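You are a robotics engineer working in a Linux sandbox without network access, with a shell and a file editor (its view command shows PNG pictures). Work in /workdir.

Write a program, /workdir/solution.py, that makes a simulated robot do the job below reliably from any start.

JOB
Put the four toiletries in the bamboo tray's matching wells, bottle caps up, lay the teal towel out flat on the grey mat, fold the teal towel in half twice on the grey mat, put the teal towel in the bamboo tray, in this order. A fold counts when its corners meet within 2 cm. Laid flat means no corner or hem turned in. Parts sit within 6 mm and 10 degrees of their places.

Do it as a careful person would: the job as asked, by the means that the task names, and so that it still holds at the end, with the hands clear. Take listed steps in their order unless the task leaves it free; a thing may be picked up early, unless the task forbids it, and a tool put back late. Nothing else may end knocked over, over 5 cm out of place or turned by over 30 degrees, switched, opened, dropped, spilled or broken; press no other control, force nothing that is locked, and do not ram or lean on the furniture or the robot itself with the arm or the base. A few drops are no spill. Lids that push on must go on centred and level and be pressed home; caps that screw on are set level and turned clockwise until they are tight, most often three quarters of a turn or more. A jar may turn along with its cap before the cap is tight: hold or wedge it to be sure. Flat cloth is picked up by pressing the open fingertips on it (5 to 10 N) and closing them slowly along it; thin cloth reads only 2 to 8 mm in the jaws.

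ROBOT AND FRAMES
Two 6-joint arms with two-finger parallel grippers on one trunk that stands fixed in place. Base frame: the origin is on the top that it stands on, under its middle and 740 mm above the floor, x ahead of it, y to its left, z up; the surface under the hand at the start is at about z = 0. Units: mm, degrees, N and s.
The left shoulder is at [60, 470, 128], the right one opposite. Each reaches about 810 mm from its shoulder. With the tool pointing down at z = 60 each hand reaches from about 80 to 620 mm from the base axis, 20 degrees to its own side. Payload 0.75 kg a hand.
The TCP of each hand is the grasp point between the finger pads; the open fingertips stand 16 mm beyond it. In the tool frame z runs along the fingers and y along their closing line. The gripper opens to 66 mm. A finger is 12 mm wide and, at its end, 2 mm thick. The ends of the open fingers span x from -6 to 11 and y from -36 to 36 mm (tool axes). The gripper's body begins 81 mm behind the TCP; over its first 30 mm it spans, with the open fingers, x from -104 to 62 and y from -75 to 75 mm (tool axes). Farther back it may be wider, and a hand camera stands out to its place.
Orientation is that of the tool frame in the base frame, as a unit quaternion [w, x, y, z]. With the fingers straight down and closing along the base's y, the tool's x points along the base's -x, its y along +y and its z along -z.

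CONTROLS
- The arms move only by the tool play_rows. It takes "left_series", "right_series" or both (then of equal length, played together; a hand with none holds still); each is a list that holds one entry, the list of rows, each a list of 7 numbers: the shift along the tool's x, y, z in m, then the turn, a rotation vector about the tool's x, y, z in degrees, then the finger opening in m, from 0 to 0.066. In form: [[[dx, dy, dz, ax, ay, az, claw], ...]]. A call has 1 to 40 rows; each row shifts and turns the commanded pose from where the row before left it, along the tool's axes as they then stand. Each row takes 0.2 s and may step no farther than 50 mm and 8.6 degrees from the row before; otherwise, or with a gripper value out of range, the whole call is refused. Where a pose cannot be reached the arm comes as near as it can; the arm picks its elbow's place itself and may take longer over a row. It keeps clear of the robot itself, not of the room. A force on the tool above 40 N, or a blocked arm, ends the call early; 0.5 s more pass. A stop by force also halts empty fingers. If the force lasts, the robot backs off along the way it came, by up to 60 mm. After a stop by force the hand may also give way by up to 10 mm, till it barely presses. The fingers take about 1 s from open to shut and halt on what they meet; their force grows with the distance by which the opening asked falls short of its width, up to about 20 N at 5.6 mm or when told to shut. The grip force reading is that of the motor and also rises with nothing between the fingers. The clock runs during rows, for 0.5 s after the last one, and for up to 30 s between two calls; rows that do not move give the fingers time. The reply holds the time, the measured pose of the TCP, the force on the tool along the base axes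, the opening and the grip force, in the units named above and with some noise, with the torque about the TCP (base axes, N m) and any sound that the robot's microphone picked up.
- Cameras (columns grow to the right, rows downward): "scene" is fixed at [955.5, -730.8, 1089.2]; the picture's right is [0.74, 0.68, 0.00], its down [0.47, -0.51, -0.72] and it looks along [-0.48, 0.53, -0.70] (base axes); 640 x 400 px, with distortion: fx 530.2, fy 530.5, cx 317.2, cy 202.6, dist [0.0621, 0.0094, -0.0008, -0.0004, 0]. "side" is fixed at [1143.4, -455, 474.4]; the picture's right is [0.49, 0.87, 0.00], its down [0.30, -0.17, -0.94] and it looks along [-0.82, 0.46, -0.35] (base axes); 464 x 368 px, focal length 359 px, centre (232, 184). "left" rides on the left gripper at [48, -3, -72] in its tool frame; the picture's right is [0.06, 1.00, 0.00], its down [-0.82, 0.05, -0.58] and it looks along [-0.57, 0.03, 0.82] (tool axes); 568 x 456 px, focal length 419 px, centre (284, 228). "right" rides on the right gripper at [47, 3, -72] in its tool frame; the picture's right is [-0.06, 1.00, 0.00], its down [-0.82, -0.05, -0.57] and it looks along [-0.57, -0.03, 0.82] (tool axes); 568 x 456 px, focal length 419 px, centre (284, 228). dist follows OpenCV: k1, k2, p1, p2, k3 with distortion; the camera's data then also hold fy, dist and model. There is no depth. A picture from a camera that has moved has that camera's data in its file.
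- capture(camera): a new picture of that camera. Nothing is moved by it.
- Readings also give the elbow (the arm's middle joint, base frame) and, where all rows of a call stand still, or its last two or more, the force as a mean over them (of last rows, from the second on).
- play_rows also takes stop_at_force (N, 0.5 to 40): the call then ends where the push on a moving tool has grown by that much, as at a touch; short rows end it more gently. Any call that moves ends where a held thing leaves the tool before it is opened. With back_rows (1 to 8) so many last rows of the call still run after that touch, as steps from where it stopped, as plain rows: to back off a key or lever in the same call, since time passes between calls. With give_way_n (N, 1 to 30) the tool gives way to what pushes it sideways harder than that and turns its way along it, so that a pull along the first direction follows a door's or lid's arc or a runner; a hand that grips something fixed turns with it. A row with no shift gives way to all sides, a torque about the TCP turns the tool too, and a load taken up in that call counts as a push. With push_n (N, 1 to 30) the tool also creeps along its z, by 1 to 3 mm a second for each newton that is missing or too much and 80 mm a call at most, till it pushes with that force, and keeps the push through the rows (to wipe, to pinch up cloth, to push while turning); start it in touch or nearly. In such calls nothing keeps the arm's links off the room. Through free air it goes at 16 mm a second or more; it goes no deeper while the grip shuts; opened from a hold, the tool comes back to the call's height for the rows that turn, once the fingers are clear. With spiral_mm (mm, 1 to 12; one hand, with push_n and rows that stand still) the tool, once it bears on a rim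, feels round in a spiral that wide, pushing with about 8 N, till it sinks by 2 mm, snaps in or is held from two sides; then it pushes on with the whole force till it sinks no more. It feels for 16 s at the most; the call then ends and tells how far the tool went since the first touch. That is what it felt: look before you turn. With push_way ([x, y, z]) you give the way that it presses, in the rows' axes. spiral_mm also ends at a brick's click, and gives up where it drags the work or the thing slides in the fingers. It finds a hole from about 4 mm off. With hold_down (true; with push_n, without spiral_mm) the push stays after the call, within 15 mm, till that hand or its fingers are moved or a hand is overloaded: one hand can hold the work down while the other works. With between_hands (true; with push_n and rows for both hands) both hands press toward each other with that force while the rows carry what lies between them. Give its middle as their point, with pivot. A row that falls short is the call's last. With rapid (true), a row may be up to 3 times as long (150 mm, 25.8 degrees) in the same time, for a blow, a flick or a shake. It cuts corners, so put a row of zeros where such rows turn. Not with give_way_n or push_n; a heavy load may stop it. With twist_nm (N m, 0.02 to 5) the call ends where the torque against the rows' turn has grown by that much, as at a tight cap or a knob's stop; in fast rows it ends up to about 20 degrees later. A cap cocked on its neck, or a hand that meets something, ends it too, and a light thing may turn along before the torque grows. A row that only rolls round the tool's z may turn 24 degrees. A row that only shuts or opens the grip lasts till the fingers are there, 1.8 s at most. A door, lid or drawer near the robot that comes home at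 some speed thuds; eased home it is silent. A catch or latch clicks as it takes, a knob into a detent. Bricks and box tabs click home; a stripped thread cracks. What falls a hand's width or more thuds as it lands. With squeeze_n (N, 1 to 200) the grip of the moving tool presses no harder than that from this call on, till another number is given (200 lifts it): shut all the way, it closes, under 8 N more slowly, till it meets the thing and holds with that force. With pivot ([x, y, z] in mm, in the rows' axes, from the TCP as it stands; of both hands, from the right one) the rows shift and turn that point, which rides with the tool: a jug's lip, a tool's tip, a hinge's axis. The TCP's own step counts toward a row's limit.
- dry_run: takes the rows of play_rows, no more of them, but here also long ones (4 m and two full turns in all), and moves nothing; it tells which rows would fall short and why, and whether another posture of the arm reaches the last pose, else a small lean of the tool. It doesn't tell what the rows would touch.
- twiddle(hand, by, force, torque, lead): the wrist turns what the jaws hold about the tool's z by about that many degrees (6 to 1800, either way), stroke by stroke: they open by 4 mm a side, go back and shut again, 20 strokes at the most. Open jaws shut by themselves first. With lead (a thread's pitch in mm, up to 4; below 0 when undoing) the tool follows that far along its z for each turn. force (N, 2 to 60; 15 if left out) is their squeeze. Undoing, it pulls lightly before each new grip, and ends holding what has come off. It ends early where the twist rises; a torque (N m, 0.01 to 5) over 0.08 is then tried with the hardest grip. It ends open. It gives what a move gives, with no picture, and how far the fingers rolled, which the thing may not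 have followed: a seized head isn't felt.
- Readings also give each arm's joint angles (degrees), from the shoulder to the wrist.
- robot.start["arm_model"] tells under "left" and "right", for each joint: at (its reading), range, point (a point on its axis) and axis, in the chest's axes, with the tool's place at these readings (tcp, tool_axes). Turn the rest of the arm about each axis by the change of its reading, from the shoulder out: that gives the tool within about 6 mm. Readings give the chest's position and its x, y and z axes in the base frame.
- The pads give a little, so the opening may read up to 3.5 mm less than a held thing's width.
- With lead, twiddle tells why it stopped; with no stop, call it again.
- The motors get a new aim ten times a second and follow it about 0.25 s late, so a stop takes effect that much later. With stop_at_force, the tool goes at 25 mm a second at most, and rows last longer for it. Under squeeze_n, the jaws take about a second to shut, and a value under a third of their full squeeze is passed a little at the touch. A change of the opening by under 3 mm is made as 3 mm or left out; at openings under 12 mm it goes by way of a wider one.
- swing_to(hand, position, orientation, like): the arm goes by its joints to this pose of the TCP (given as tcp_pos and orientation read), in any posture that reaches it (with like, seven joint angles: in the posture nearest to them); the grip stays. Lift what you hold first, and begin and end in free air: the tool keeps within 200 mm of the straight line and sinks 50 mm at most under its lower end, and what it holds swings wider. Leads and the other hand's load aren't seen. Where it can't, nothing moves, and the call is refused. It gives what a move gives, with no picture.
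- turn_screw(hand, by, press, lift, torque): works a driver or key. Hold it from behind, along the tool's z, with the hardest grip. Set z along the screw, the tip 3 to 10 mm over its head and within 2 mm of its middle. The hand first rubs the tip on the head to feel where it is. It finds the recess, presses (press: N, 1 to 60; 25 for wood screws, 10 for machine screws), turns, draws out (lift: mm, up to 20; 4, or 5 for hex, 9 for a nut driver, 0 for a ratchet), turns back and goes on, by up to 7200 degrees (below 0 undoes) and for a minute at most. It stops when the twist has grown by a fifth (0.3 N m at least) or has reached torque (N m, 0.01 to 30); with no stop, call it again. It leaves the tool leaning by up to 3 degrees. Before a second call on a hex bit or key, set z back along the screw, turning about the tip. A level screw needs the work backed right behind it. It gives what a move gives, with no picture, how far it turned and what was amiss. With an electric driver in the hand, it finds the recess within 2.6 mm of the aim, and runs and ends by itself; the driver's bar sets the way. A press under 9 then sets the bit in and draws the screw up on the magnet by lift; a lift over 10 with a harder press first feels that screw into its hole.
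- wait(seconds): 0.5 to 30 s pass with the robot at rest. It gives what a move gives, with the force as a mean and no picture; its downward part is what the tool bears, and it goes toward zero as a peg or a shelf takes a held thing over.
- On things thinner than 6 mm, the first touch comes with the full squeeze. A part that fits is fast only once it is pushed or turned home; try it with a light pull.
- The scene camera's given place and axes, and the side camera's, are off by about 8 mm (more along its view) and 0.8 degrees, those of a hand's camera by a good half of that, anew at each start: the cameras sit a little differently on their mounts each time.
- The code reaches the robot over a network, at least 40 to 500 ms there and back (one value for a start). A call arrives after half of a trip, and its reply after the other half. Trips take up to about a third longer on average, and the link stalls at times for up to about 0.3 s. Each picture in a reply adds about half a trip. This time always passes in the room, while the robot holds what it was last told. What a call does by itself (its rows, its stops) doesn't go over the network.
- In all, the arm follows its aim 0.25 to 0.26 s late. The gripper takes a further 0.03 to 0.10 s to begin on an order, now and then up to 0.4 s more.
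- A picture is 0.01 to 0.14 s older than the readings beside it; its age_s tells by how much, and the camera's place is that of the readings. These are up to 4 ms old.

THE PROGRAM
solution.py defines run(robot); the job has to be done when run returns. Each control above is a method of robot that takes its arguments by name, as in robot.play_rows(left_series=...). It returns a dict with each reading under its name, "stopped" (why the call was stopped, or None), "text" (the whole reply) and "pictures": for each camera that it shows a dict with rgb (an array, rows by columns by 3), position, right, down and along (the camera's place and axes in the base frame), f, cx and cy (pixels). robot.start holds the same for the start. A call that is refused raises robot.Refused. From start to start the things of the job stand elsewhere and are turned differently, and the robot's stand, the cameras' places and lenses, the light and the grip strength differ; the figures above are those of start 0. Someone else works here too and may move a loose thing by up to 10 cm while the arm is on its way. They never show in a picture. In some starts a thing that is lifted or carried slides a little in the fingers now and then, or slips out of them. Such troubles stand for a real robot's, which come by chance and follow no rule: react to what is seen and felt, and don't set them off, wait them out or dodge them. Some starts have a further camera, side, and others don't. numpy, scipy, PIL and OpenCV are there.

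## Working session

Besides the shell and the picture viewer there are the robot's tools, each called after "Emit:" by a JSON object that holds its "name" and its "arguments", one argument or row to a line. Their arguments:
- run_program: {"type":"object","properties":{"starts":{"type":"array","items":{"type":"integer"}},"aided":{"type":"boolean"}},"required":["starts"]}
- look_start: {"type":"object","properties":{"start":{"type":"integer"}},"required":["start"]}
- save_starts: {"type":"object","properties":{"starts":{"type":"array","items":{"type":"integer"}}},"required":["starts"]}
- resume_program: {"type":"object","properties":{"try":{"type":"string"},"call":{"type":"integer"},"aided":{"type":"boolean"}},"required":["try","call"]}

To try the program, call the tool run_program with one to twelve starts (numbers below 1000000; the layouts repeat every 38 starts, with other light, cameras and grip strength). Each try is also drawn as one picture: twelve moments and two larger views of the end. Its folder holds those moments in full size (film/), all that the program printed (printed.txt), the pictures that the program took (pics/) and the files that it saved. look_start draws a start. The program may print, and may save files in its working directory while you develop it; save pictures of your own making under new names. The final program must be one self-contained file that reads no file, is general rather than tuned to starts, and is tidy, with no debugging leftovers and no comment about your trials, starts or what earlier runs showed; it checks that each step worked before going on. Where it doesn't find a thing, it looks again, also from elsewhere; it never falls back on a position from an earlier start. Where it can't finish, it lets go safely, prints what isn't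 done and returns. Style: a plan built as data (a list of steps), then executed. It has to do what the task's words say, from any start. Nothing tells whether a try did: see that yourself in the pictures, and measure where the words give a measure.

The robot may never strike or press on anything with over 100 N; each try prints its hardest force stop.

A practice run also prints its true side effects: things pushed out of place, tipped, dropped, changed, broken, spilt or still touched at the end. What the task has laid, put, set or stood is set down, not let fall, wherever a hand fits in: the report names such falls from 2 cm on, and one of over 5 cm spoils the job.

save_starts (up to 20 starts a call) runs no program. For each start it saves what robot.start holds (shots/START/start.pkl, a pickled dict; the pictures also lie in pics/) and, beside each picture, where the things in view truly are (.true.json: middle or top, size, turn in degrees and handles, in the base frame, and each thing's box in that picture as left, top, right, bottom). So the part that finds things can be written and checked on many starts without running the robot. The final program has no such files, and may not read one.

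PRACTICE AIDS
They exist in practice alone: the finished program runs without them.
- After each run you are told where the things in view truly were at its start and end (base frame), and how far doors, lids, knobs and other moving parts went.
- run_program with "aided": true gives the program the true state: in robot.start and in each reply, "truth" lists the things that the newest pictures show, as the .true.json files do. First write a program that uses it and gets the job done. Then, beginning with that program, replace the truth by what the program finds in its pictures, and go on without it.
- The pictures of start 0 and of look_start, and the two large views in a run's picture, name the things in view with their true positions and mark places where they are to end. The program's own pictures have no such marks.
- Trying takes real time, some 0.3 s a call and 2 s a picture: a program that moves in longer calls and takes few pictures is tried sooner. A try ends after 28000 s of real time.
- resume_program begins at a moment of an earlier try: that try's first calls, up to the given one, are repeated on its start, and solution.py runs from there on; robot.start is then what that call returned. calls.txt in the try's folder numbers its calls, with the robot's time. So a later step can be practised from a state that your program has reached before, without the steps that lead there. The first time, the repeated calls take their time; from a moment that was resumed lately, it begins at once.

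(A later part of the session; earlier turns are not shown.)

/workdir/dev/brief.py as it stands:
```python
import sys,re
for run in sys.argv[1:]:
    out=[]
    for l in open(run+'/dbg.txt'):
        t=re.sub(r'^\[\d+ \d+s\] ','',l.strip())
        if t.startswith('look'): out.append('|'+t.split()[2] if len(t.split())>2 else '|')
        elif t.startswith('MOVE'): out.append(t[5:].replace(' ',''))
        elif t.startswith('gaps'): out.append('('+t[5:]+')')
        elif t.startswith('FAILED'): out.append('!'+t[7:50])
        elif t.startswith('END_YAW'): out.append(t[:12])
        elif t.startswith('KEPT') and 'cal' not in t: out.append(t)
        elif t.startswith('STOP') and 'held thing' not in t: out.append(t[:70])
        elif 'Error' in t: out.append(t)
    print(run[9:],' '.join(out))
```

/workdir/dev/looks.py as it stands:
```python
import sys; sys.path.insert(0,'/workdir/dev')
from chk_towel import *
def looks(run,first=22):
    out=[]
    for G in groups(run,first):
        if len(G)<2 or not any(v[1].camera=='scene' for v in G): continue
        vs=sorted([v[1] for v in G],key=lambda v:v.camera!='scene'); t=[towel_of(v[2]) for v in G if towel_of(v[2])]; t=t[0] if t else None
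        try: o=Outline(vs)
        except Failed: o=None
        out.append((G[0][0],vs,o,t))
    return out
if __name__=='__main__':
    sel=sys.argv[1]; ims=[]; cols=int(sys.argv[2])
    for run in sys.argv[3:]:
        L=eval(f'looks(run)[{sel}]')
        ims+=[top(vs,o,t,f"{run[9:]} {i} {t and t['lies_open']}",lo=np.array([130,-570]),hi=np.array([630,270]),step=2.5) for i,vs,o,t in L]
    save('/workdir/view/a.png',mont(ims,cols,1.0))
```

Emit:
{"name": "run_program", "arguments": {
  "starts": [2,3,6,9,10,11,13,14,15,17,24,28],
  "aided": true
}}

```text
start 2: the program ran to its end; ended at 241 s after 122 calls; force stops 0; side effects: none; picture: runs/028_start2/film.png
truly, at the start (base frame, mm): boxed soap middle [529.0, 256.0, 11.0], turned 83.0 degrees; toothpaste carton middle [549.0, 385.0, 38.0], turned 10.0 degrees; little shampoo bottle middle [357.0, 556.0, 39.0], turned 119.0 degrees; little shampoo bottle middle [540.0, 462.0, 39.0], turned 42.0 degrees; teal towel middle [422.0, -357.0, 21.0], its own corners [[448.0, -384.0, 3.0], [376.0, -462.0, 10.0], [349.0, -208.0, 3.0], [566.0, -333.0, 3.0]], 35% lying open; grey mat top [385.0, -30.0, 0.0], turned 90.0 degrees; bamboo tray top [338.0, 391.0, 6.0], turned 90.0 degrees; bamboo tray middle [338.0, 360.0, 12.0], turned 90.0 degrees
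truly, at the end (base frame, mm): boxed soap middle [529.0, 256.0, 11.0], turned 83.0 degrees; toothpaste carton middle [549.0, 385.0, 38.0], turned 10.0 degrees; little shampoo bottle middle [357.0, 556.0, 39.0], turned 119.0 degrees; little shampoo bottle middle [540.0, 462.0, 39.0], turned 42.0 degrees; teal towel middle [336.0, -268.0, 11.0], its own corners [[346.0, -84.0, 3.0], [250.0, -114.0, 3.0], [425.0, -293.0, 3.0], [438.0, -435.0, 5.0]], 46% lying open; grey mat top [385.0, -30.0, 0.0], turned 90.0 degrees; bamboo tray top [338.0, 391.0, 6.0], turned 90.0 degrees; bamboo tray middle [338.0, 360.0, 12.0], turned 90.0 degrees

start 3: the program ran to its end; ended at 227 s after 116 calls; force stops 0; side effects: none; picture: runs/028_start3/film.png
truly, at the start (base frame, mm): boxed soap middle [536.0, 225.0, 11.0], turned 174.0 degrees; toothpaste carton middle [516.0, 326.0, 38.0], turned -106.0 degrees; little shampoo bottle middle [484.0, 562.0, 39.0], turned -95.0 degrees; little shampoo bottle middle [523.0, 493.0, 39.0], turned -88.0 degrees; teal towel middle [416.0, -374.0, 20.0], its own corners [[431.0, -411.0, 2.0], [329.0, -455.0, 19.0], [398.0, -223.0, 3.0], [560.0, -387.0, 3.0]], 34% lying open; grey mat top [385.0, -30.0, 0.0], turned 90.0 degrees; bamboo tray top [338.0, 391.0, 6.0], turned 90.0 degrees; bamboo tray middle [338.0, 360.0, 12.0], turned 90.0 degrees
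truly, at the end (base frame, mm): boxed soap middle [536.0, 225.0, 11.0], turned 174.0 degrees; toothpaste carton middle [516.0, 326.0, 38.0], turned -106.0 degrees; little shampoo bottle middle [484.0, 562.0, 39.0], turned -95.0 degrees; little shampoo bottle middle [523.0, 493.0, 39.0], turned -88.0 degrees; teal towel middle [382.0, -30.0, 5.0], its own corners [[520.0, 167.0, 5.0], [235.0, 163.0, 3.0], [299.0, -73.0, 9.0], [526.0, -232.0, 23.0]], 84% lying open; grey mat top [385.0, -30.0, 0.0], turned 90.0 degrees; bamboo tray top [338.0, 391.0, 6.0], turned 90.0 degrees; bamboo tray middle [338.0, 360.0, 12.0], turned 90.0 degrees

start 6: the program ran to its end; ended at 255 s after 129 calls; force stops 0; side effects: none; picture: runs/028_start6/film.png
truly, at the start (base frame, mm): boxed soap middle [567.0, 199.0, 11.0], turned 173.0 degrees; toothpaste carton middle [596.0, 340.0, 38.0], turned -178.0 degrees; little shampoo bottle middle [415.0, 507.0, 39.0], turned 162.0 degrees; little shampoo bottle middle [596.0, 483.0, 39.0], turned -140.0 degrees; teal towel middle [431.0, -429.0, 20.0], its own corners [[432.0, -471.0, 3.0], [323.0, -478.0, 17.0], [480.0, -307.0, 3.0], [565.0, -487.0, 3.0]], 33% lying open; grey mat top [435.0, -80.0, 0.0], turned 90.0 degrees; bamboo tray top [388.0, 341.0, 6.0], turned 90.0 degrees; bamboo tray middle [388.0, 310.0, 12.0], turned 90.0 degrees
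truly, at the end (base frame, mm): boxed soap middle [567.0, 199.0, 11.0], turned 173.0 degrees; toothpaste carton middle [596.0, 340.0, 38.0], turned -178.0 degrees; little shampoo bottle middle [415.0, 507.0, 39.0], turned 162.0 degrees; little shampoo bottle middle [596.0, 483.0, 39.0], turned -140.0 degrees; teal towel middle [435.0, -71.0, 5.0], its own corners [[287.0, 117.0, 14.0], [564.0, 113.0, 6.0], [581.0, -283.0, 9.0], [429.0, -51.0, 15.0]], 74% lying open; grey mat top [435.0, -80.0, 0.0], turned 90.0 degrees; bamboo tray top [388.0, 341.0, 6.0], turned 90.0 degrees; bamboo tray middle [388.0, 310.0, 12.0], turned 90.0 degrees; tea service leaflet middle [-176.0, -40.0, 133.0], turned -90.0 degrees

start 9: the program ran to its end; ended at 270 s after 127 calls; force stops 0; side effects: none; picture: runs/028_start9/film.png
truly, at the start (base frame, mm): boxed soap middle [537.0, 223.0, 11.0], turned -68.0 degrees; toothpaste carton middle [520.0, 398.0, 38.0], turned 166.0 degrees; little shampoo bottle middle [433.0, 551.0, 39.0], turned -137.0 degrees; little shampoo bottle middle [557.0, 465.0, 39.0], turned -144.0 degrees; teal towel middle [429.0, -360.0, 22.0], its own corners [[443.0, -400.0, 3.0], [343.0, -438.0, 13.0], [443.0, -230.0, 3.0], [545.0, -376.0, 4.0]], 30% lying open; grey mat top [385.0, -30.0, 0.0], turned 90.0 degrees; bamboo tray top [338.0, 391.0, 6.0], turned 90.0 degrees; bamboo tray middle [338.0, 360.0, 12.0], turned 90.0 degrees
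truly, at the end (base frame, mm): boxed soap middle [537.0, 223.0, 11.0], turned -68.0 degrees; toothpaste carton middle [520.0, 398.0, 38.0], turned 166.0 degrees; little shampoo bottle middle [433.0, 551.0, 39.0], turned -137.0 degrees; little shampoo bottle middle [557.0, 465.0, 39.0], turned -144.0 degrees; teal towel middle [447.0, -86.0, 7.0], its own corners [[286.0, -20.0, 3.0], [504.0, 164.0, 5.0], [307.0, -166.0, 3.0], [540.0, -325.0, 11.0]], 60% lying open; grey mat top [385.0, -30.0, 0.0], turned 90.0 degrees; bamboo tray top [338.0, 391.0, 6.0], turned 90.0 degrees; bamboo tray middle [338.0, 360.0, 12.0], turned 90.0 degrees

start 10: the program ran to its end; ended at 288 s after 157 calls; force stops 0; side effects: wg towel is still touched; picture: runs/028_start10/film.png
truly, at the start (base frame, mm): boxed soap middle [518.0, 402.0, 11.0], turned 2.0 degrees; toothpaste carton middle [553.0, 293.0, 38.0], turned 72.0 degrees; little shampoo bottle middle [466.0, 529.0, 39.0], turned -1.0 degrees; little shampoo bottle middle [528.0, 565.0, 39.0], turned -25.0 degrees; teal towel middle [429.0, -368.0, 22.0], its own corners [[458.0, -401.0, 3.0], [375.0, -468.0, 11.0], [402.0, -242.0, 3.0], [545.0, -331.0, 4.0]], 31% lying open; grey mat top [385.0, -30.0, 0.0], turned 90.0 degrees; bamboo tray top [338.0, 391.0, 6.0], turned 90.0 degrees; bamboo tray middle [338.0, 360.0, 12.0], turned 90.0 degrees
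truly, at the end (base frame, mm): boxed soap middle [518.0, 402.0, 11.0], turned 2.0 degrees; toothpaste carton middle [553.0, 293.0, 38.0], turned 72.0 degrees; little shampoo bottle middle [466.0, 529.0, 39.0], turned -1.0 degrees; little shampoo bottle middle [528.0, 565.0, 39.0], turned -25.0 degrees; teal towel middle [319.0, -45.0, 10.0], its own corners [[269.0, -240.0, 51.0], [274.0, -249.0, 32.0], [247.0, 161.0, 3.0], [253.0, 161.0, 22.0]], 48% lying open; grey mat top [385.0, -30.0, 0.0], turned 90.0 degrees; bamboo tray top [338.0, 391.0, 6.0], turned 90.0 degrees; bamboo tray middle [338.0, 360.0, 12.0], turned 90.0 degrees

start 11: the program ran to its end; ended at 238 s after 118 calls; force stops 0; side effects: none; picture: runs/028_start11/film.png
truly, at the start (base frame, mm): boxed soap middle [573.0, 194.0, 11.0], turned 26.0 degrees; toothpaste carton middle [540.0, 486.0, 38.0], turned 141.0 degrees; little shampoo bottle middle [556.0, 293.0, 39.0], turned -102.0 degrees; little shampoo bottle middle [620.0, 361.0, 39.0], turned 45.0 degrees; teal towel middle [402.0, -459.0, 22.0], its own corners [[429.0, -487.0, 3.0], [353.0, -562.0, 14.0], [361.0, -335.0, 3.0], [542.0, -417.0, 3.0]], 31% lying open; grey mat top [435.0, -80.0, 0.0], turned 90.0 degrees; bamboo tray top [388.0, 341.0, 6.0], turned 90.0 degrees; bamboo tray middle [388.0, 310.0, 12.0], turned 90.0 degrees
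truly, at the end (base frame, mm): boxed soap middle [573.0, 194.0, 11.0], turned 26.0 degrees; toothpaste carton middle [540.0, 486.0, 38.0], turned 141.0 degrees; little shampoo bottle middle [556.0, 293.0, 39.0], turned -102.0 degrees; little shampoo bottle middle [620.0, 361.0, 39.0], turned 45.0 degrees; teal towel middle [438.0, -140.0, 9.0], its own corners [[438.0, -19.0, 3.0], [501.0, 104.0, 13.0], [283.0, -238.0, 4.0], [523.0, -377.0, 19.0]], 53% lying open; grey mat top [435.0, -80.0, 0.0], turned 90.0 degrees; bamboo tray top [388.0, 341.0, 6.0], turned 90.0 degrees; bamboo tray middle [388.0, 310.0, 12.0], turned 90.0 degrees; tea service leaflet middle [-176.0, -40.0, 133.0], turned -90.0 degrees

start 13: the program ran to its end; ended at 227 s after 116 calls; force stops 0; side effects: none; picture: runs/028_start13/film.png
truly, at the start (base frame, mm): boxed soap middle [555.0, 222.0, 11.0], turned -180.0 degrees; toothpaste carton middle [534.0, 308.0, 38.0], turned -19.0 degrees; little shampoo bottle middle [551.0, 422.0, 39.0], turned -107.0 degrees; little shampoo bottle middle [561.0, 492.0, 39.0], turned 123.0 degrees; teal towel middle [414.0, -422.0, 20.0], its own corners [[439.0, -445.0, 2.0], [372.0, -528.0, 14.0], [358.0, -302.0, 3.0], [548.0, -373.0, 3.0]], 33% lying open; grey mat top [385.0, -30.0, 0.0], turned 90.0 degrees; bamboo tray top [338.0, 391.0, 6.0], turned 90.0 degrees; bamboo tray middle [338.0, 360.0, 12.0], turned 90.0 degrees
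truly, at the end (base frame, mm): boxed soap middle [555.0, 222.0, 11.0], turned -180.0 degrees; toothpaste carton middle [534.0, 308.0, 38.0], turned -19.0 degrees; little shampoo bottle middle [551.0, 422.0, 39.0], turned -107.0 degrees; little shampoo bottle middle [561.0, 492.0, 39.0], turned 123.0 degrees; teal towel middle [333.0, -232.0, 13.0], its own corners [[298.0, -212.0, 16.0], [417.0, -412.0, 52.0], [209.0, -112.0, 3.0], [262.0, -67.0, 3.0]], 40% lying open; grey mat top [385.0, -30.0, 0.0], turned 90.0 degrees; bamboo tray top [338.0, 391.0, 6.0], turned 90.0 degrees; bamboo tray middle [338.0, 360.0, 12.0], turned 90.0 degrees

start 14: the program ran to its end; ended at 217 s after 116 calls; force stops 0; side effects: wg towel is still touched; picture: runs/028_start14/film.png
truly, at the start (base frame, mm): boxed soap middle [548.0, 263.0, 11.0], turned -179.0 degrees; toothpaste carton middle [512.0, 335.0, 38.0], turned -106.0 degrees; little shampoo bottle middle [569.0, 342.0, 39.0], turned -5.0 degrees; little shampoo bottle middle [540.0, 421.0, 39.0], turned -162.0 degrees; teal towel middle [420.0, -324.0, 20.0], its own corners [[441.0, -356.0, 2.0], [377.0, -429.0, 8.0], [354.0, -182.0, 3.0], [546.0, -299.0, 3.0]], 33% lying open; grey mat top [385.0, -30.0, 0.0], turned 90.0 degrees; bamboo tray top [338.0, 391.0, 6.0], turned 90.0 degrees; bamboo tray middle [338.0, 360.0, 12.0], turned 90.0 degrees
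truly, at the end (base frame, mm): boxed soap middle [548.0, 263.0, 11.0], turned -179.0 degrees; toothpaste carton middle [512.0, 335.0, 38.0], turned -106.0 degrees; little shampoo bottle middle [569.0, 342.0, 39.0], turned -5.0 degrees; little shampoo bottle middle [540.0, 421.0, 39.0], turned -162.0 degrees; teal towel middle [324.0, -42.0, 10.0], its own corners [[255.0, 167.0, 4.0], [248.0, 155.0, 17.0], [257.0, -228.0, 47.0], [273.0, -246.0, 3.0]], 49% lying open; grey mat top [385.0, -30.0, 0.0], turned 90.0 degrees; bamboo tray top [338.0, 391.0, 6.0], turned 90.0 degrees; bamboo tray middle [338.0, 360.0, 12.0], turned 90.0 degrees

start 15: the program ran to its end; ended at 245 s after 125 calls; force stops 0; side effects: none; picture: runs/028_start15/film.png
truly, at the start (base frame, mm): boxed soap middle [558.0, 245.0, 11.0], turned 129.0 degrees; toothpaste carton middle [535.0, 377.0, 38.0], turned -65.0 degrees; little shampoo bottle middle [541.0, 574.0, 39.0], turned -134.0 degrees; little shampoo bottle middle [551.0, 453.0, 39.0], turned -52.0 degrees; teal towel middle [368.0, -375.0, 20.0], its own corners [[407.0, -400.0, 3.0], [326.0, -482.0, 14.0], [319.0, -255.0, 3.0], [500.0, -320.0, 3.0]], 32% lying open; grey mat top [385.0, -30.0, 0.0], turned 90.0 degrees; bamboo tray top [338.0, 391.0, 6.0], turned 90.0 degrees; bamboo tray middle [338.0, 360.0, 12.0], turned 90.0 degrees
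truly, at the end (base frame, mm): boxed soap middle [558.0, 245.0, 11.0], turned 129.0 degrees; toothpaste carton middle [535.0, 377.0, 38.0], turned -65.0 degrees; little shampoo bottle middle [541.0, 574.0, 39.0], turned -134.0 degrees; little shampoo bottle middle [551.0, 453.0, 39.0], turned -52.0 degrees; teal towel middle [353.0, -39.0, 8.0], its own corners [[236.0, 165.0, 3.0], [520.0, 133.0, 3.0], [451.0, -223.0, 3.0], [268.0, -237.0, 3.0]], 77% lying open; grey mat top [385.0, -30.0, 0.0], turned 90.0 degrees; bamboo tray top [338.0, 391.0, 6.0], turned 90.0 degrees; bamboo tray middle [338.0, 360.0, 12.0], turned 90.0 degrees

start 17: the program ran to its end; ended at 326 s after 182 calls; force stops 0; side effects: wg towel is still touched; picture: runs/028_start17/film.png
truly, at the start (base frame, mm): boxed soap middle [573.0, 166.0, 11.0], turned 67.0 degrees; toothpaste carton middle [598.0, 327.0, 38.0], turned -10.0 degrees; little shampoo bottle middle [593.0, 430.0, 39.0], turned -84.0 degrees; little shampoo bottle middle [615.0, 261.0, 39.0], turned -2.0 degrees; teal towel middle [383.0, -447.0, 20.0], its own corners [[409.0, -480.0, 3.0], [339.0, -554.0, 7.0], [323.0, -324.0, 3.0], [531.0, -405.0, 3.0]], 36% lying open; grey mat top [435.0, -80.0, 0.0], turned 90.0 degrees; bamboo tray top [388.0, 341.0, 6.0], turned 90.0 degrees; bamboo tray middle [388.0, 310.0, 12.0], turned 90.0 degrees
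truly, at the end (base frame, mm): boxed soap middle [573.0, 166.0, 11.0], turned 68.0 degrees; toothpaste carton middle [598.0, 327.0, 38.0], turned -10.0 degrees; little shampoo bottle middle [593.0, 430.0, 39.0], turned -84.0 degrees; little shampoo bottle middle [615.0, 261.0, 39.0], turned -2.0 degrees; teal towel middle [504.0, 341.0, 155.0], its own corners [[499.0, 294.0, 252.0], [456.0, 299.0, 215.0], [510.0, 272.0, 261.0], [505.0, 280.0, 255.0]], 9% lying open; grey mat top [435.0, -80.0, 0.0], turned 90.0 degrees; bamboo tray top [388.0, 341.0, 6.0], turned 90.0 degrees; bamboo tray middle [388.0, 310.0, 12.0], turned 90.0 degrees

start 24: the program ran to its end; ended at 215 s after 121 calls; force stops 0; side effects: wg towel is still touched; picture: runs/028_start24/film.png
truly, at the start (base frame, mm): boxed soap middle [587.0, 204.0, 11.0], turned 164.0 degrees; toothpaste carton middle [429.0, 537.0, 38.0], turned 144.0 degrees; little shampoo bottle middle [560.0, 432.0, 39.0], turned -12.0 degrees; little shampoo bottle middle [576.0, 332.0, 39.0], turned -89.0 degrees; teal towel middle [399.0, -403.0, 20.0], its own corners [[427.0, -431.0, 3.0], [360.0, -513.0, 16.0], [344.0, -287.0, 3.0], [534.0, -332.0, 5.0]], 33% lying open; grey mat top [435.0, -80.0, 0.0], turned 90.0 degrees; bamboo tray top [388.0, 341.0, 6.0], turned 90.0 degrees; bamboo tray middle [388.0, 310.0, 12.0], turned 90.0 degrees
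truly, at the end (base frame, mm): boxed soap middle [587.0, 204.0, 11.0], turned 164.0 degrees; toothpaste carton middle [429.0, 537.0, 38.0], turned 144.0 degrees; little shampoo bottle middle [560.0, 432.0, 39.0], turned -12.0 degrees; little shampoo bottle middle [576.0, 332.0, 39.0], turned -89.0 degrees; teal towel middle [372.0, -98.0, 10.0], its own corners [[304.0, 96.0, 16.0], [294.0, 109.0, 3.0], [314.0, -304.0, 19.0], [306.0, -283.0, 44.0]], 50% lying open; grey mat top [435.0, -80.0, 0.0], turned 90.0 degrees; bamboo tray top [388.0, 341.0, 6.0], turned 90.0 degrees; bamboo tray middle [388.0, 310.0, 12.0], turned 90.0 degrees

start 28: the program ran to its end; ended at 249 s after 141 calls; force stops 0; side effects: wg towel is still touched; picture: runs/028_start28/film.png
truly, at the start (base frame, mm): boxed soap middle [530.0, 334.0, 11.0], turned -65.0 degrees; toothpaste carton middle [530.0, 628.0, 38.0], turned -156.0 degrees; little shampoo bottle middle [512.0, 517.0, 39.0], turned -173.0 degrees; little shampoo bottle middle [534.0, 440.0, 39.0], turned 144.0 degrees; teal towel middle [340.0, -344.0, 20.0], its own corners [[363.0, -382.0, 3.0], [259.0, -434.0, 17.0], [321.0, -210.0, 4.0], [477.0, -330.0, 3.0]], 33% lying open; grey mat top [385.0, 20.0, 0.0], turned 90.0 degrees; bamboo tray top [338.0, 441.0, 6.0], turned 90.0 degrees; bamboo tray middle [338.0, 410.0, 12.0], turned 90.0 degrees
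truly, at the end (base frame, mm): boxed soap middle [530.0, 334.0, 11.0], turned -65.0 degrees; toothpaste carton middle [530.0, 628.0, 38.0], turned -156.0 degrees; little shampoo bottle middle [512.0, 517.0, 39.0], turned -173.0 degrees; little shampoo bottle middle [534.0, 440.0, 39.0], turned 144.0 degrees; teal towel middle [459.0, 443.0, 153.0], its own corners [[436.0, 399.0, 241.0], [410.0, 401.0, 203.0], [489.0, 385.0, 260.0], [451.0, 376.0, 252.0]], 8% lying open; grey mat top [385.0, 20.0, 0.0], turned 90.0 degrees; bamboo tray top [338.0, 441.0, 6.0], turned 90.0 degrees; bamboo tray middle [338.0, 410.0, 12.0], turned 90.0 degrees
```

```bash
cd /workdir; python3 dev/brief.py runs/028_* 2>&1 | cut -c1-300; for s in 10 14 17 24 28; do echo == $s; grep -A40 "KEPT flat" runs/028_start$s/dbg.txt | grep -v "shut\|pressed" | cut -c1-260; done; python3 dev/looks.py 0:7 7 runs/028_start{10,14,17,24,28,15}
```

```text
start10 |0.31 draw (11.9) |0.52 diagonal (4.1 3.5) |0.58 spread1[1,1] (4.6 5.8) |0.57 spread-1[1,0] (3.8 4.9) |0.9 spread1[1,1] (4.1 3.8) |0.99 once (4.1 4.1) |0.51 twice (4.9) !the right hand has no hold on the towel
start11 |0.31 draw (3.0) |0.56 spread1[1,0] (4.4 7.0) |0.6 spread1[1,0] (4.4 4.1) |0.66 diagonal (4.4 4.4) |0.53
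start13 |0.33 draw (4.1) |0.54 spread1[1,0] (6.6 7.8) |0.54 spread1[1,0] (4.4 4.2) |0.55 draw (4.6) |0.4
start14 |0.33 draw (4.2) |0.47 spread1[1,0] (4.2 7.0) |0.84 spread-1[1,1] (4.2 4.2) |0.98 once (3.8 4.2) |0.51 twice (5.4) !the right hand has no hold on the towel
start15 |0.32 draw (4.1) |0.52 spread-1[1,0] (3.4 13.0) |0.61 spread1[1,0] !stopped in row 3 (left hand): the held thin |0.62 diagonal (4.1 6.3) |0.42 spread-1[1,0] (4.1 5.9) |0.77
start17 |0.36 draw (4.2) |0.58 spread1[1,0] (3.9 3.9) |0.83 spread1[1,1] (3.9 4.2) |0.97 spread-1[1,1] (4.4 2.6) |0.91 spread-1[1,1] (4.9 3.4) |0.97 once (4.7 4.2) |0.54 twice (6.5) |0.51 |0.27 packed (12.7) !the left hand has no hold on the towel
start2 |0.35 draw (4.1) |0.39 draw (10.8) |0.3 draw (10.2) |0.31 draw (4.2) |0.36 draw (6.4) |0.46
start24 |0.33 draw (4.1) |0.67 spread1[1,1] (9.9 6.1) |0.87 spread-1[1,1] (2.7 5.1) |0.97 once (4.1 3.7) |0.53 twice (5.4) !the right hand has no hold on the towel
start28 |0.33 draw (4.2) |0.54 spread1[1,1] (6.4 2.5) |0.83 spread-1[1,1] (2.8 3.9) |0.99 once (3.6 3.9) |0.54 twice (6.2) |0.51 |0.27 packed (12.0) !the left hand has no hold on the towel
start3 |0.34 draw (3.8) |0.6 spread1[1,0] (3.8 7.0) |0.74 spread1[1,1] (3.8 5.1) |0.81 spread1[1,1] (4.2 5.1) |0.84
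start6 |0.33 draw (11.2) |0.47 draw (3.6) |0.49 diagonal (4.2 9.4) |0.48 draw (4.4) |0.58 spread1[1,0] (3.9 6.8) |0.74
start9 |0.3 draw (12.2) |0.43 draw (4.5) |0.37 draw (7.4) |0.35 draw (2.2) |0.52 diagonal (3.2 6.4) |0.6
== 10
[132 246s] KEPT flat.pkl call 132
[132 246s] QUAD [[256, -237], [536, -228], [530, 178], [245, 180]] sides [417.7 279.9 406.1 285. ] ang [91, 87, 90, 91] stray 14.0 pairs [282, 500, 405, 417, 500, 286]
[132 246s] MOVE once
[132 246s] pinch left [515. 158.   1.] [ 0.  0. -1.] 180 right [ 521. -208.    1.] [ 0.  0. -1.] 0
[140 262s] gaps 4.1 4.1
[141 262s] pinched [[515, -226, 32], [255, -238, 4], [248, 178, 4], [509, 170, 25]]
[144 268s] held [[292, -228, 31], [255, -238, 4], [247, 178, 4], [282, 181, 28]]
[151 276s] look open 0.51 top 22.0 own [[256, -234, 13], [255, -238, 3], [247, 178, 3], [251, 180, 22]] seen [(398, 181, 84), (410, -234, 87), (258, 177, 89), (269, -237, 95)]
[151 276s] QUAD [[269, -237], [410, -234], [397, 179], [257, 183]] sides [419.9 141.6 413.5 140.7] ang [94, 86, 89, 92] stray 10.7 pairs [4, 412, 414, 416, 418, 4]
[151 276s] KEPT once.pkl call 151
[151 276s] MOVE twice
[151 276s] pinch right [ 336. -218.    2.] [-0.   0.1 -1. ] 0
[155 286s] STOP stopped in row 4 (right hand): the held thing left the tool; the commanded pose is now the measured one
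[157 288s] gaps 4.9
[157 288s] FAILED the right hand has no hold on the towel
== 14
[91 171s] KEPT flat.pkl call 91
[91 171s] QUAD [[232, -230], [519, -239], [517, 182], [234, 176]] sides [405.8 287.1 421.1 283.4] ang [86, 91, 90, 90] stray 10.0 pairs [284, 501, 401, 419, 498, 286]
[91 171s] MOVE once
[91 171s] pinch left [502. 162.   1.] [ 0.  0. -1.] 180 right [ 504. -219.    1.] [ 0.  0. -1.] 0
[99 190s] gaps 3.8 4.2
[100 190s] pinched [[258, 185, 4], [504, 175, 29], [507, -238, 24], [252, -233, 3]]
[103 196s] held [[256, 184, 5], [275, 174, 31], [278, -226, 26], [252, -233, 3]]
[110 205s] look open 0.51 top 23.0 own [[256, 184, 4], [249, 173, 18], [254, -222, 20], [251, -233, 3]] seen [(252, 188, 84), (250, -232, 90), (389, -233, 90), (385, 184, 98)]
[110 205s] QUAD [[251, -232], [387, -227], [385, 184], [254, 188]] sides [420.2 135.6 411.1 131.8] ang [92, 90, 97, 87] stray 10.0 pairs [13, 406, 417, 395, 406, 11]
[110 205s] KEPT once.pkl call 110
[110 205s] MOVE twice
[110 205s] pinch right [ 319. -215.    2.] [ 0.   0.1 -1. ] 0
[114 215s] STOP stopped in row 4 (right hand): the held thing left the tool; the commanded pose is now the measured one
[116 217s] gaps 5.4
[116 217s] FAILED the right hand has no hold on the towel
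== 17
[134 236s] KEPT flat.pkl call 134
[134 236s] QUAD [[286, -280], [570, -282], [555, 135], [278, 123]] sides [402.8 284.  417.4 278.1] ang [95, 91, 92, 86] stray 9.9 pairs [276, 495, 417, 404, 499, 284]
[134 236s] MOVE once
[134 236s] pinch left [541. 114.   1.] [ 0.  -0.2 -1. ] 180 right [ 554. -263.    1.] [ 0.  0. -1.] 0
[142 257s] gaps 4.7 4.2
[143 257s] pinched [[545, 135, 30], [285, 128, 3], [302, -290, 7], [558, -278, 25]]
[146 263s] held [[322, 130, 32], [284, 128, 3], [302, -289, 8], [332, -270, 27]]
[153 270s] look open 0.54 top 22.0 own [[303, 126, 17], [284, 128, 3], [302, -289, 8], [301, -270, 17]] seen [(286, 128, 90), (429, 131, 91), (436, -284, 97), (302, -287, 103)]
[153 270s] QUAD [[301, -288], [437, -284], [428, 132], [286, 128]] sides [416.5 135.5 416.  142.1] ang [97, 94, 92, 90] stray 12.2 pairs [19, 415, 396, 417, 398, 19]
[153 270s] KEPT once.pkl call 153
[153 270s] MOVE twice
[153 270s] pinch right [ 369. -269.    2.] [-0.   0.1 -1. ] 0
[157 280s] STOP stopped in row 4 (right hand): the held thing left the tool; the commanded pose is now the measured one
[159 282s] gaps 6.5
[164 287s] look open 0.51 top 54.0 own [[308, 39, 17], [289, 41, 3], [316, -371, 22], [309, -348, 38]] seen [(290, 40, 87), (433, 43, 92)]
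[168 297s] held [[308, 39, 16], [289, 40, 3], [299, -20, 40], [294, 26, 32]]
[175 303s] look open 0.27 top 41.0 own [[307, 39, 11], [289, 40, 3], [291, 38, 19], [295, 33, 13]] seen [(448, -154, 88), (295, -161, 89), (290, 40, 89), (437, 44, 95)]
[175 303s] QUAD [[295, -160], [448, -154], [436, 45], [291, 39]] sides [199.7 153.7 198.9 145.6] ang [90, 86, 94, 92] stray 6.4 pairs [18, 16, 13, 3, 9, 6]
[175 303s] KEPT twice.pkl call 175
[175 303s] MOVE packed
[175 303s] pinch left [360.  20.   4.] [ 0.  -0.2 -1. ] 0
[181 318s] gaps 12.7
[182 326s] FAILED the left hand has no hold on the towel
== 24
[92 165s] KEPT flat.pkl call 92
[92 165s] QUAD [[282, -285], [557, -291], [568, 127], [282, 117]] sides [401.2 275.4 418.9 286.1] ang [87, 92, 96, 93] stray 12.4 pairs [285, 500, 418, 399, 492, 277]
[92 165s] MOVE once
[92 165s] pinch left [552. 108.   1.] [-0.  -0.3 -0.9] 180 right [ 542. -271.    1.] [ 0.  0. -1.] 0
[100 187s] gaps 4.1 3.7
[101 187s] pinched [[555, 126, 26], [297, 132, 3], [296, -286, 3], [544, -287, 30]]
[104 192s] held [[325, 119, 31], [296, 132, 3], [296, -287, 3], [324, -275, 33]]
[111 200s] look open 0.53 top 23.0 own [[306, 118, 16], [296, 132, 3], [296, -287, 3], [298, -273, 15]] seen [(446, 130, 80), (297, -286, 94), (299, 130, 95), (431, -286, 98)]
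[111 200s] QUAD [[297, -286], [433, -287], [445, 129], [299, 130]] sides [416.3 135.7 416.1 145.7] ang [94, 95, 86, 95] stray 8.0 pairs [17, 405, 391, 419, 405, 14]
[111 200s] KEPT once.pkl call 111
[111 200s] MOVE twice
[111 200s] pinch right [ 365. -269.    2.] [ 0.   0.1 -1. ] 0
[115 208s] STOP stopped in row 1 (right hand): the held thing left the tool; the commanded pose is now the measured one
[121 214s] gaps 5.4
[121 214s] FAILED the right hand has no hold on the towel
== 28
[89 158s] KEPT flat.pkl call 89
[89 158s] QUAD [[231, -177], [516, -189], [513, 231], [233, 228]] sides [405.4 285.5 419.6 280.3] ang [89, 89, 92, 85] stray 9.9 pairs [281, 492, 418, 400, 502, 285]
[89 158s] MOVE once
[89 158s] pinch left [498. 211.   1.] [ 0.  0. -1.] 180 right [ 501. -169.    1.] [ 0.  0. -1.] 0
[93 169s] STOP stopped in row 4 (left hand): the held thing left the tool; the commanded pose is now the measured one
[100 179s] gaps 3.6 3.9
[101 179s] pinched [[500, 223, 36], [246, 229, 3], [254, -187, 3], [507, -183, 42]]
[104 185s] held [[274, 228, 29], [246, 229, 3], [255, -187, 3], [275, -168, 26]]
[111 193s] look open 0.54 top 23.0 own [[266, 227, 11], [246, 229, 3], [255, -187, 3], [247, -168, 18]] seen [(247, 232, 90), (387, 232, 91), (254, -188, 95), (382, -186, 99)]
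[111 193s] QUAD [[252, -188], [381, -185], [387, 231], [246, 230]] sides [418.4 128.8 416.8 141.6] ang [91, 100, 92, 91] stray 11.9 pairs [20, 414, 395, 416, 397, 21]
[111 193s] KEPT once.pkl call 111
[111 193s] MOVE twice
[111 193s] pinch right [ 320. -170.    2.] [-0.   0.1 -1. ] 0
[117 204s] gaps 6.2
[122 211s] look open 0.51 top 55.0 own [[255, 37, 11], [234, 38, 3], [266, -374, 22], [250, -353, 37]] seen [(234, 38, 87), (378, 43, 90)]
[126 221s] held [[255, 37, 10], [234, 38, 3], [252, -26, 42], [233, 16, 38]]
[133 227s] look open 0.27 top 42.0 own [[255, 38, 9], [234, 38, 3], [239, 32, 24], [233, 26, 11]] seen [(241, -164, 82), (395, -155, 83), (234, 39, 88), (381, 44, 91)]
[133 227s] QUAD [[241, -163], [395, -155], [380, 44], [234, 38]] sides [201.3 153.5 199.4 146.4] ang [87, 83, 94, 91] stray 5.8 pairs [21, 17, 25, 8, 12, 8]
[133 227s] KEPT twice.pkl call 133
[133 227s] MOVE packed
[133 227s] pinch left [303.  20.   4.] [ 0.  -0.2 -1. ] 180
[139 239s] gaps 12.0
[141 249s] FAILED the left hand has no hold on the towel
```

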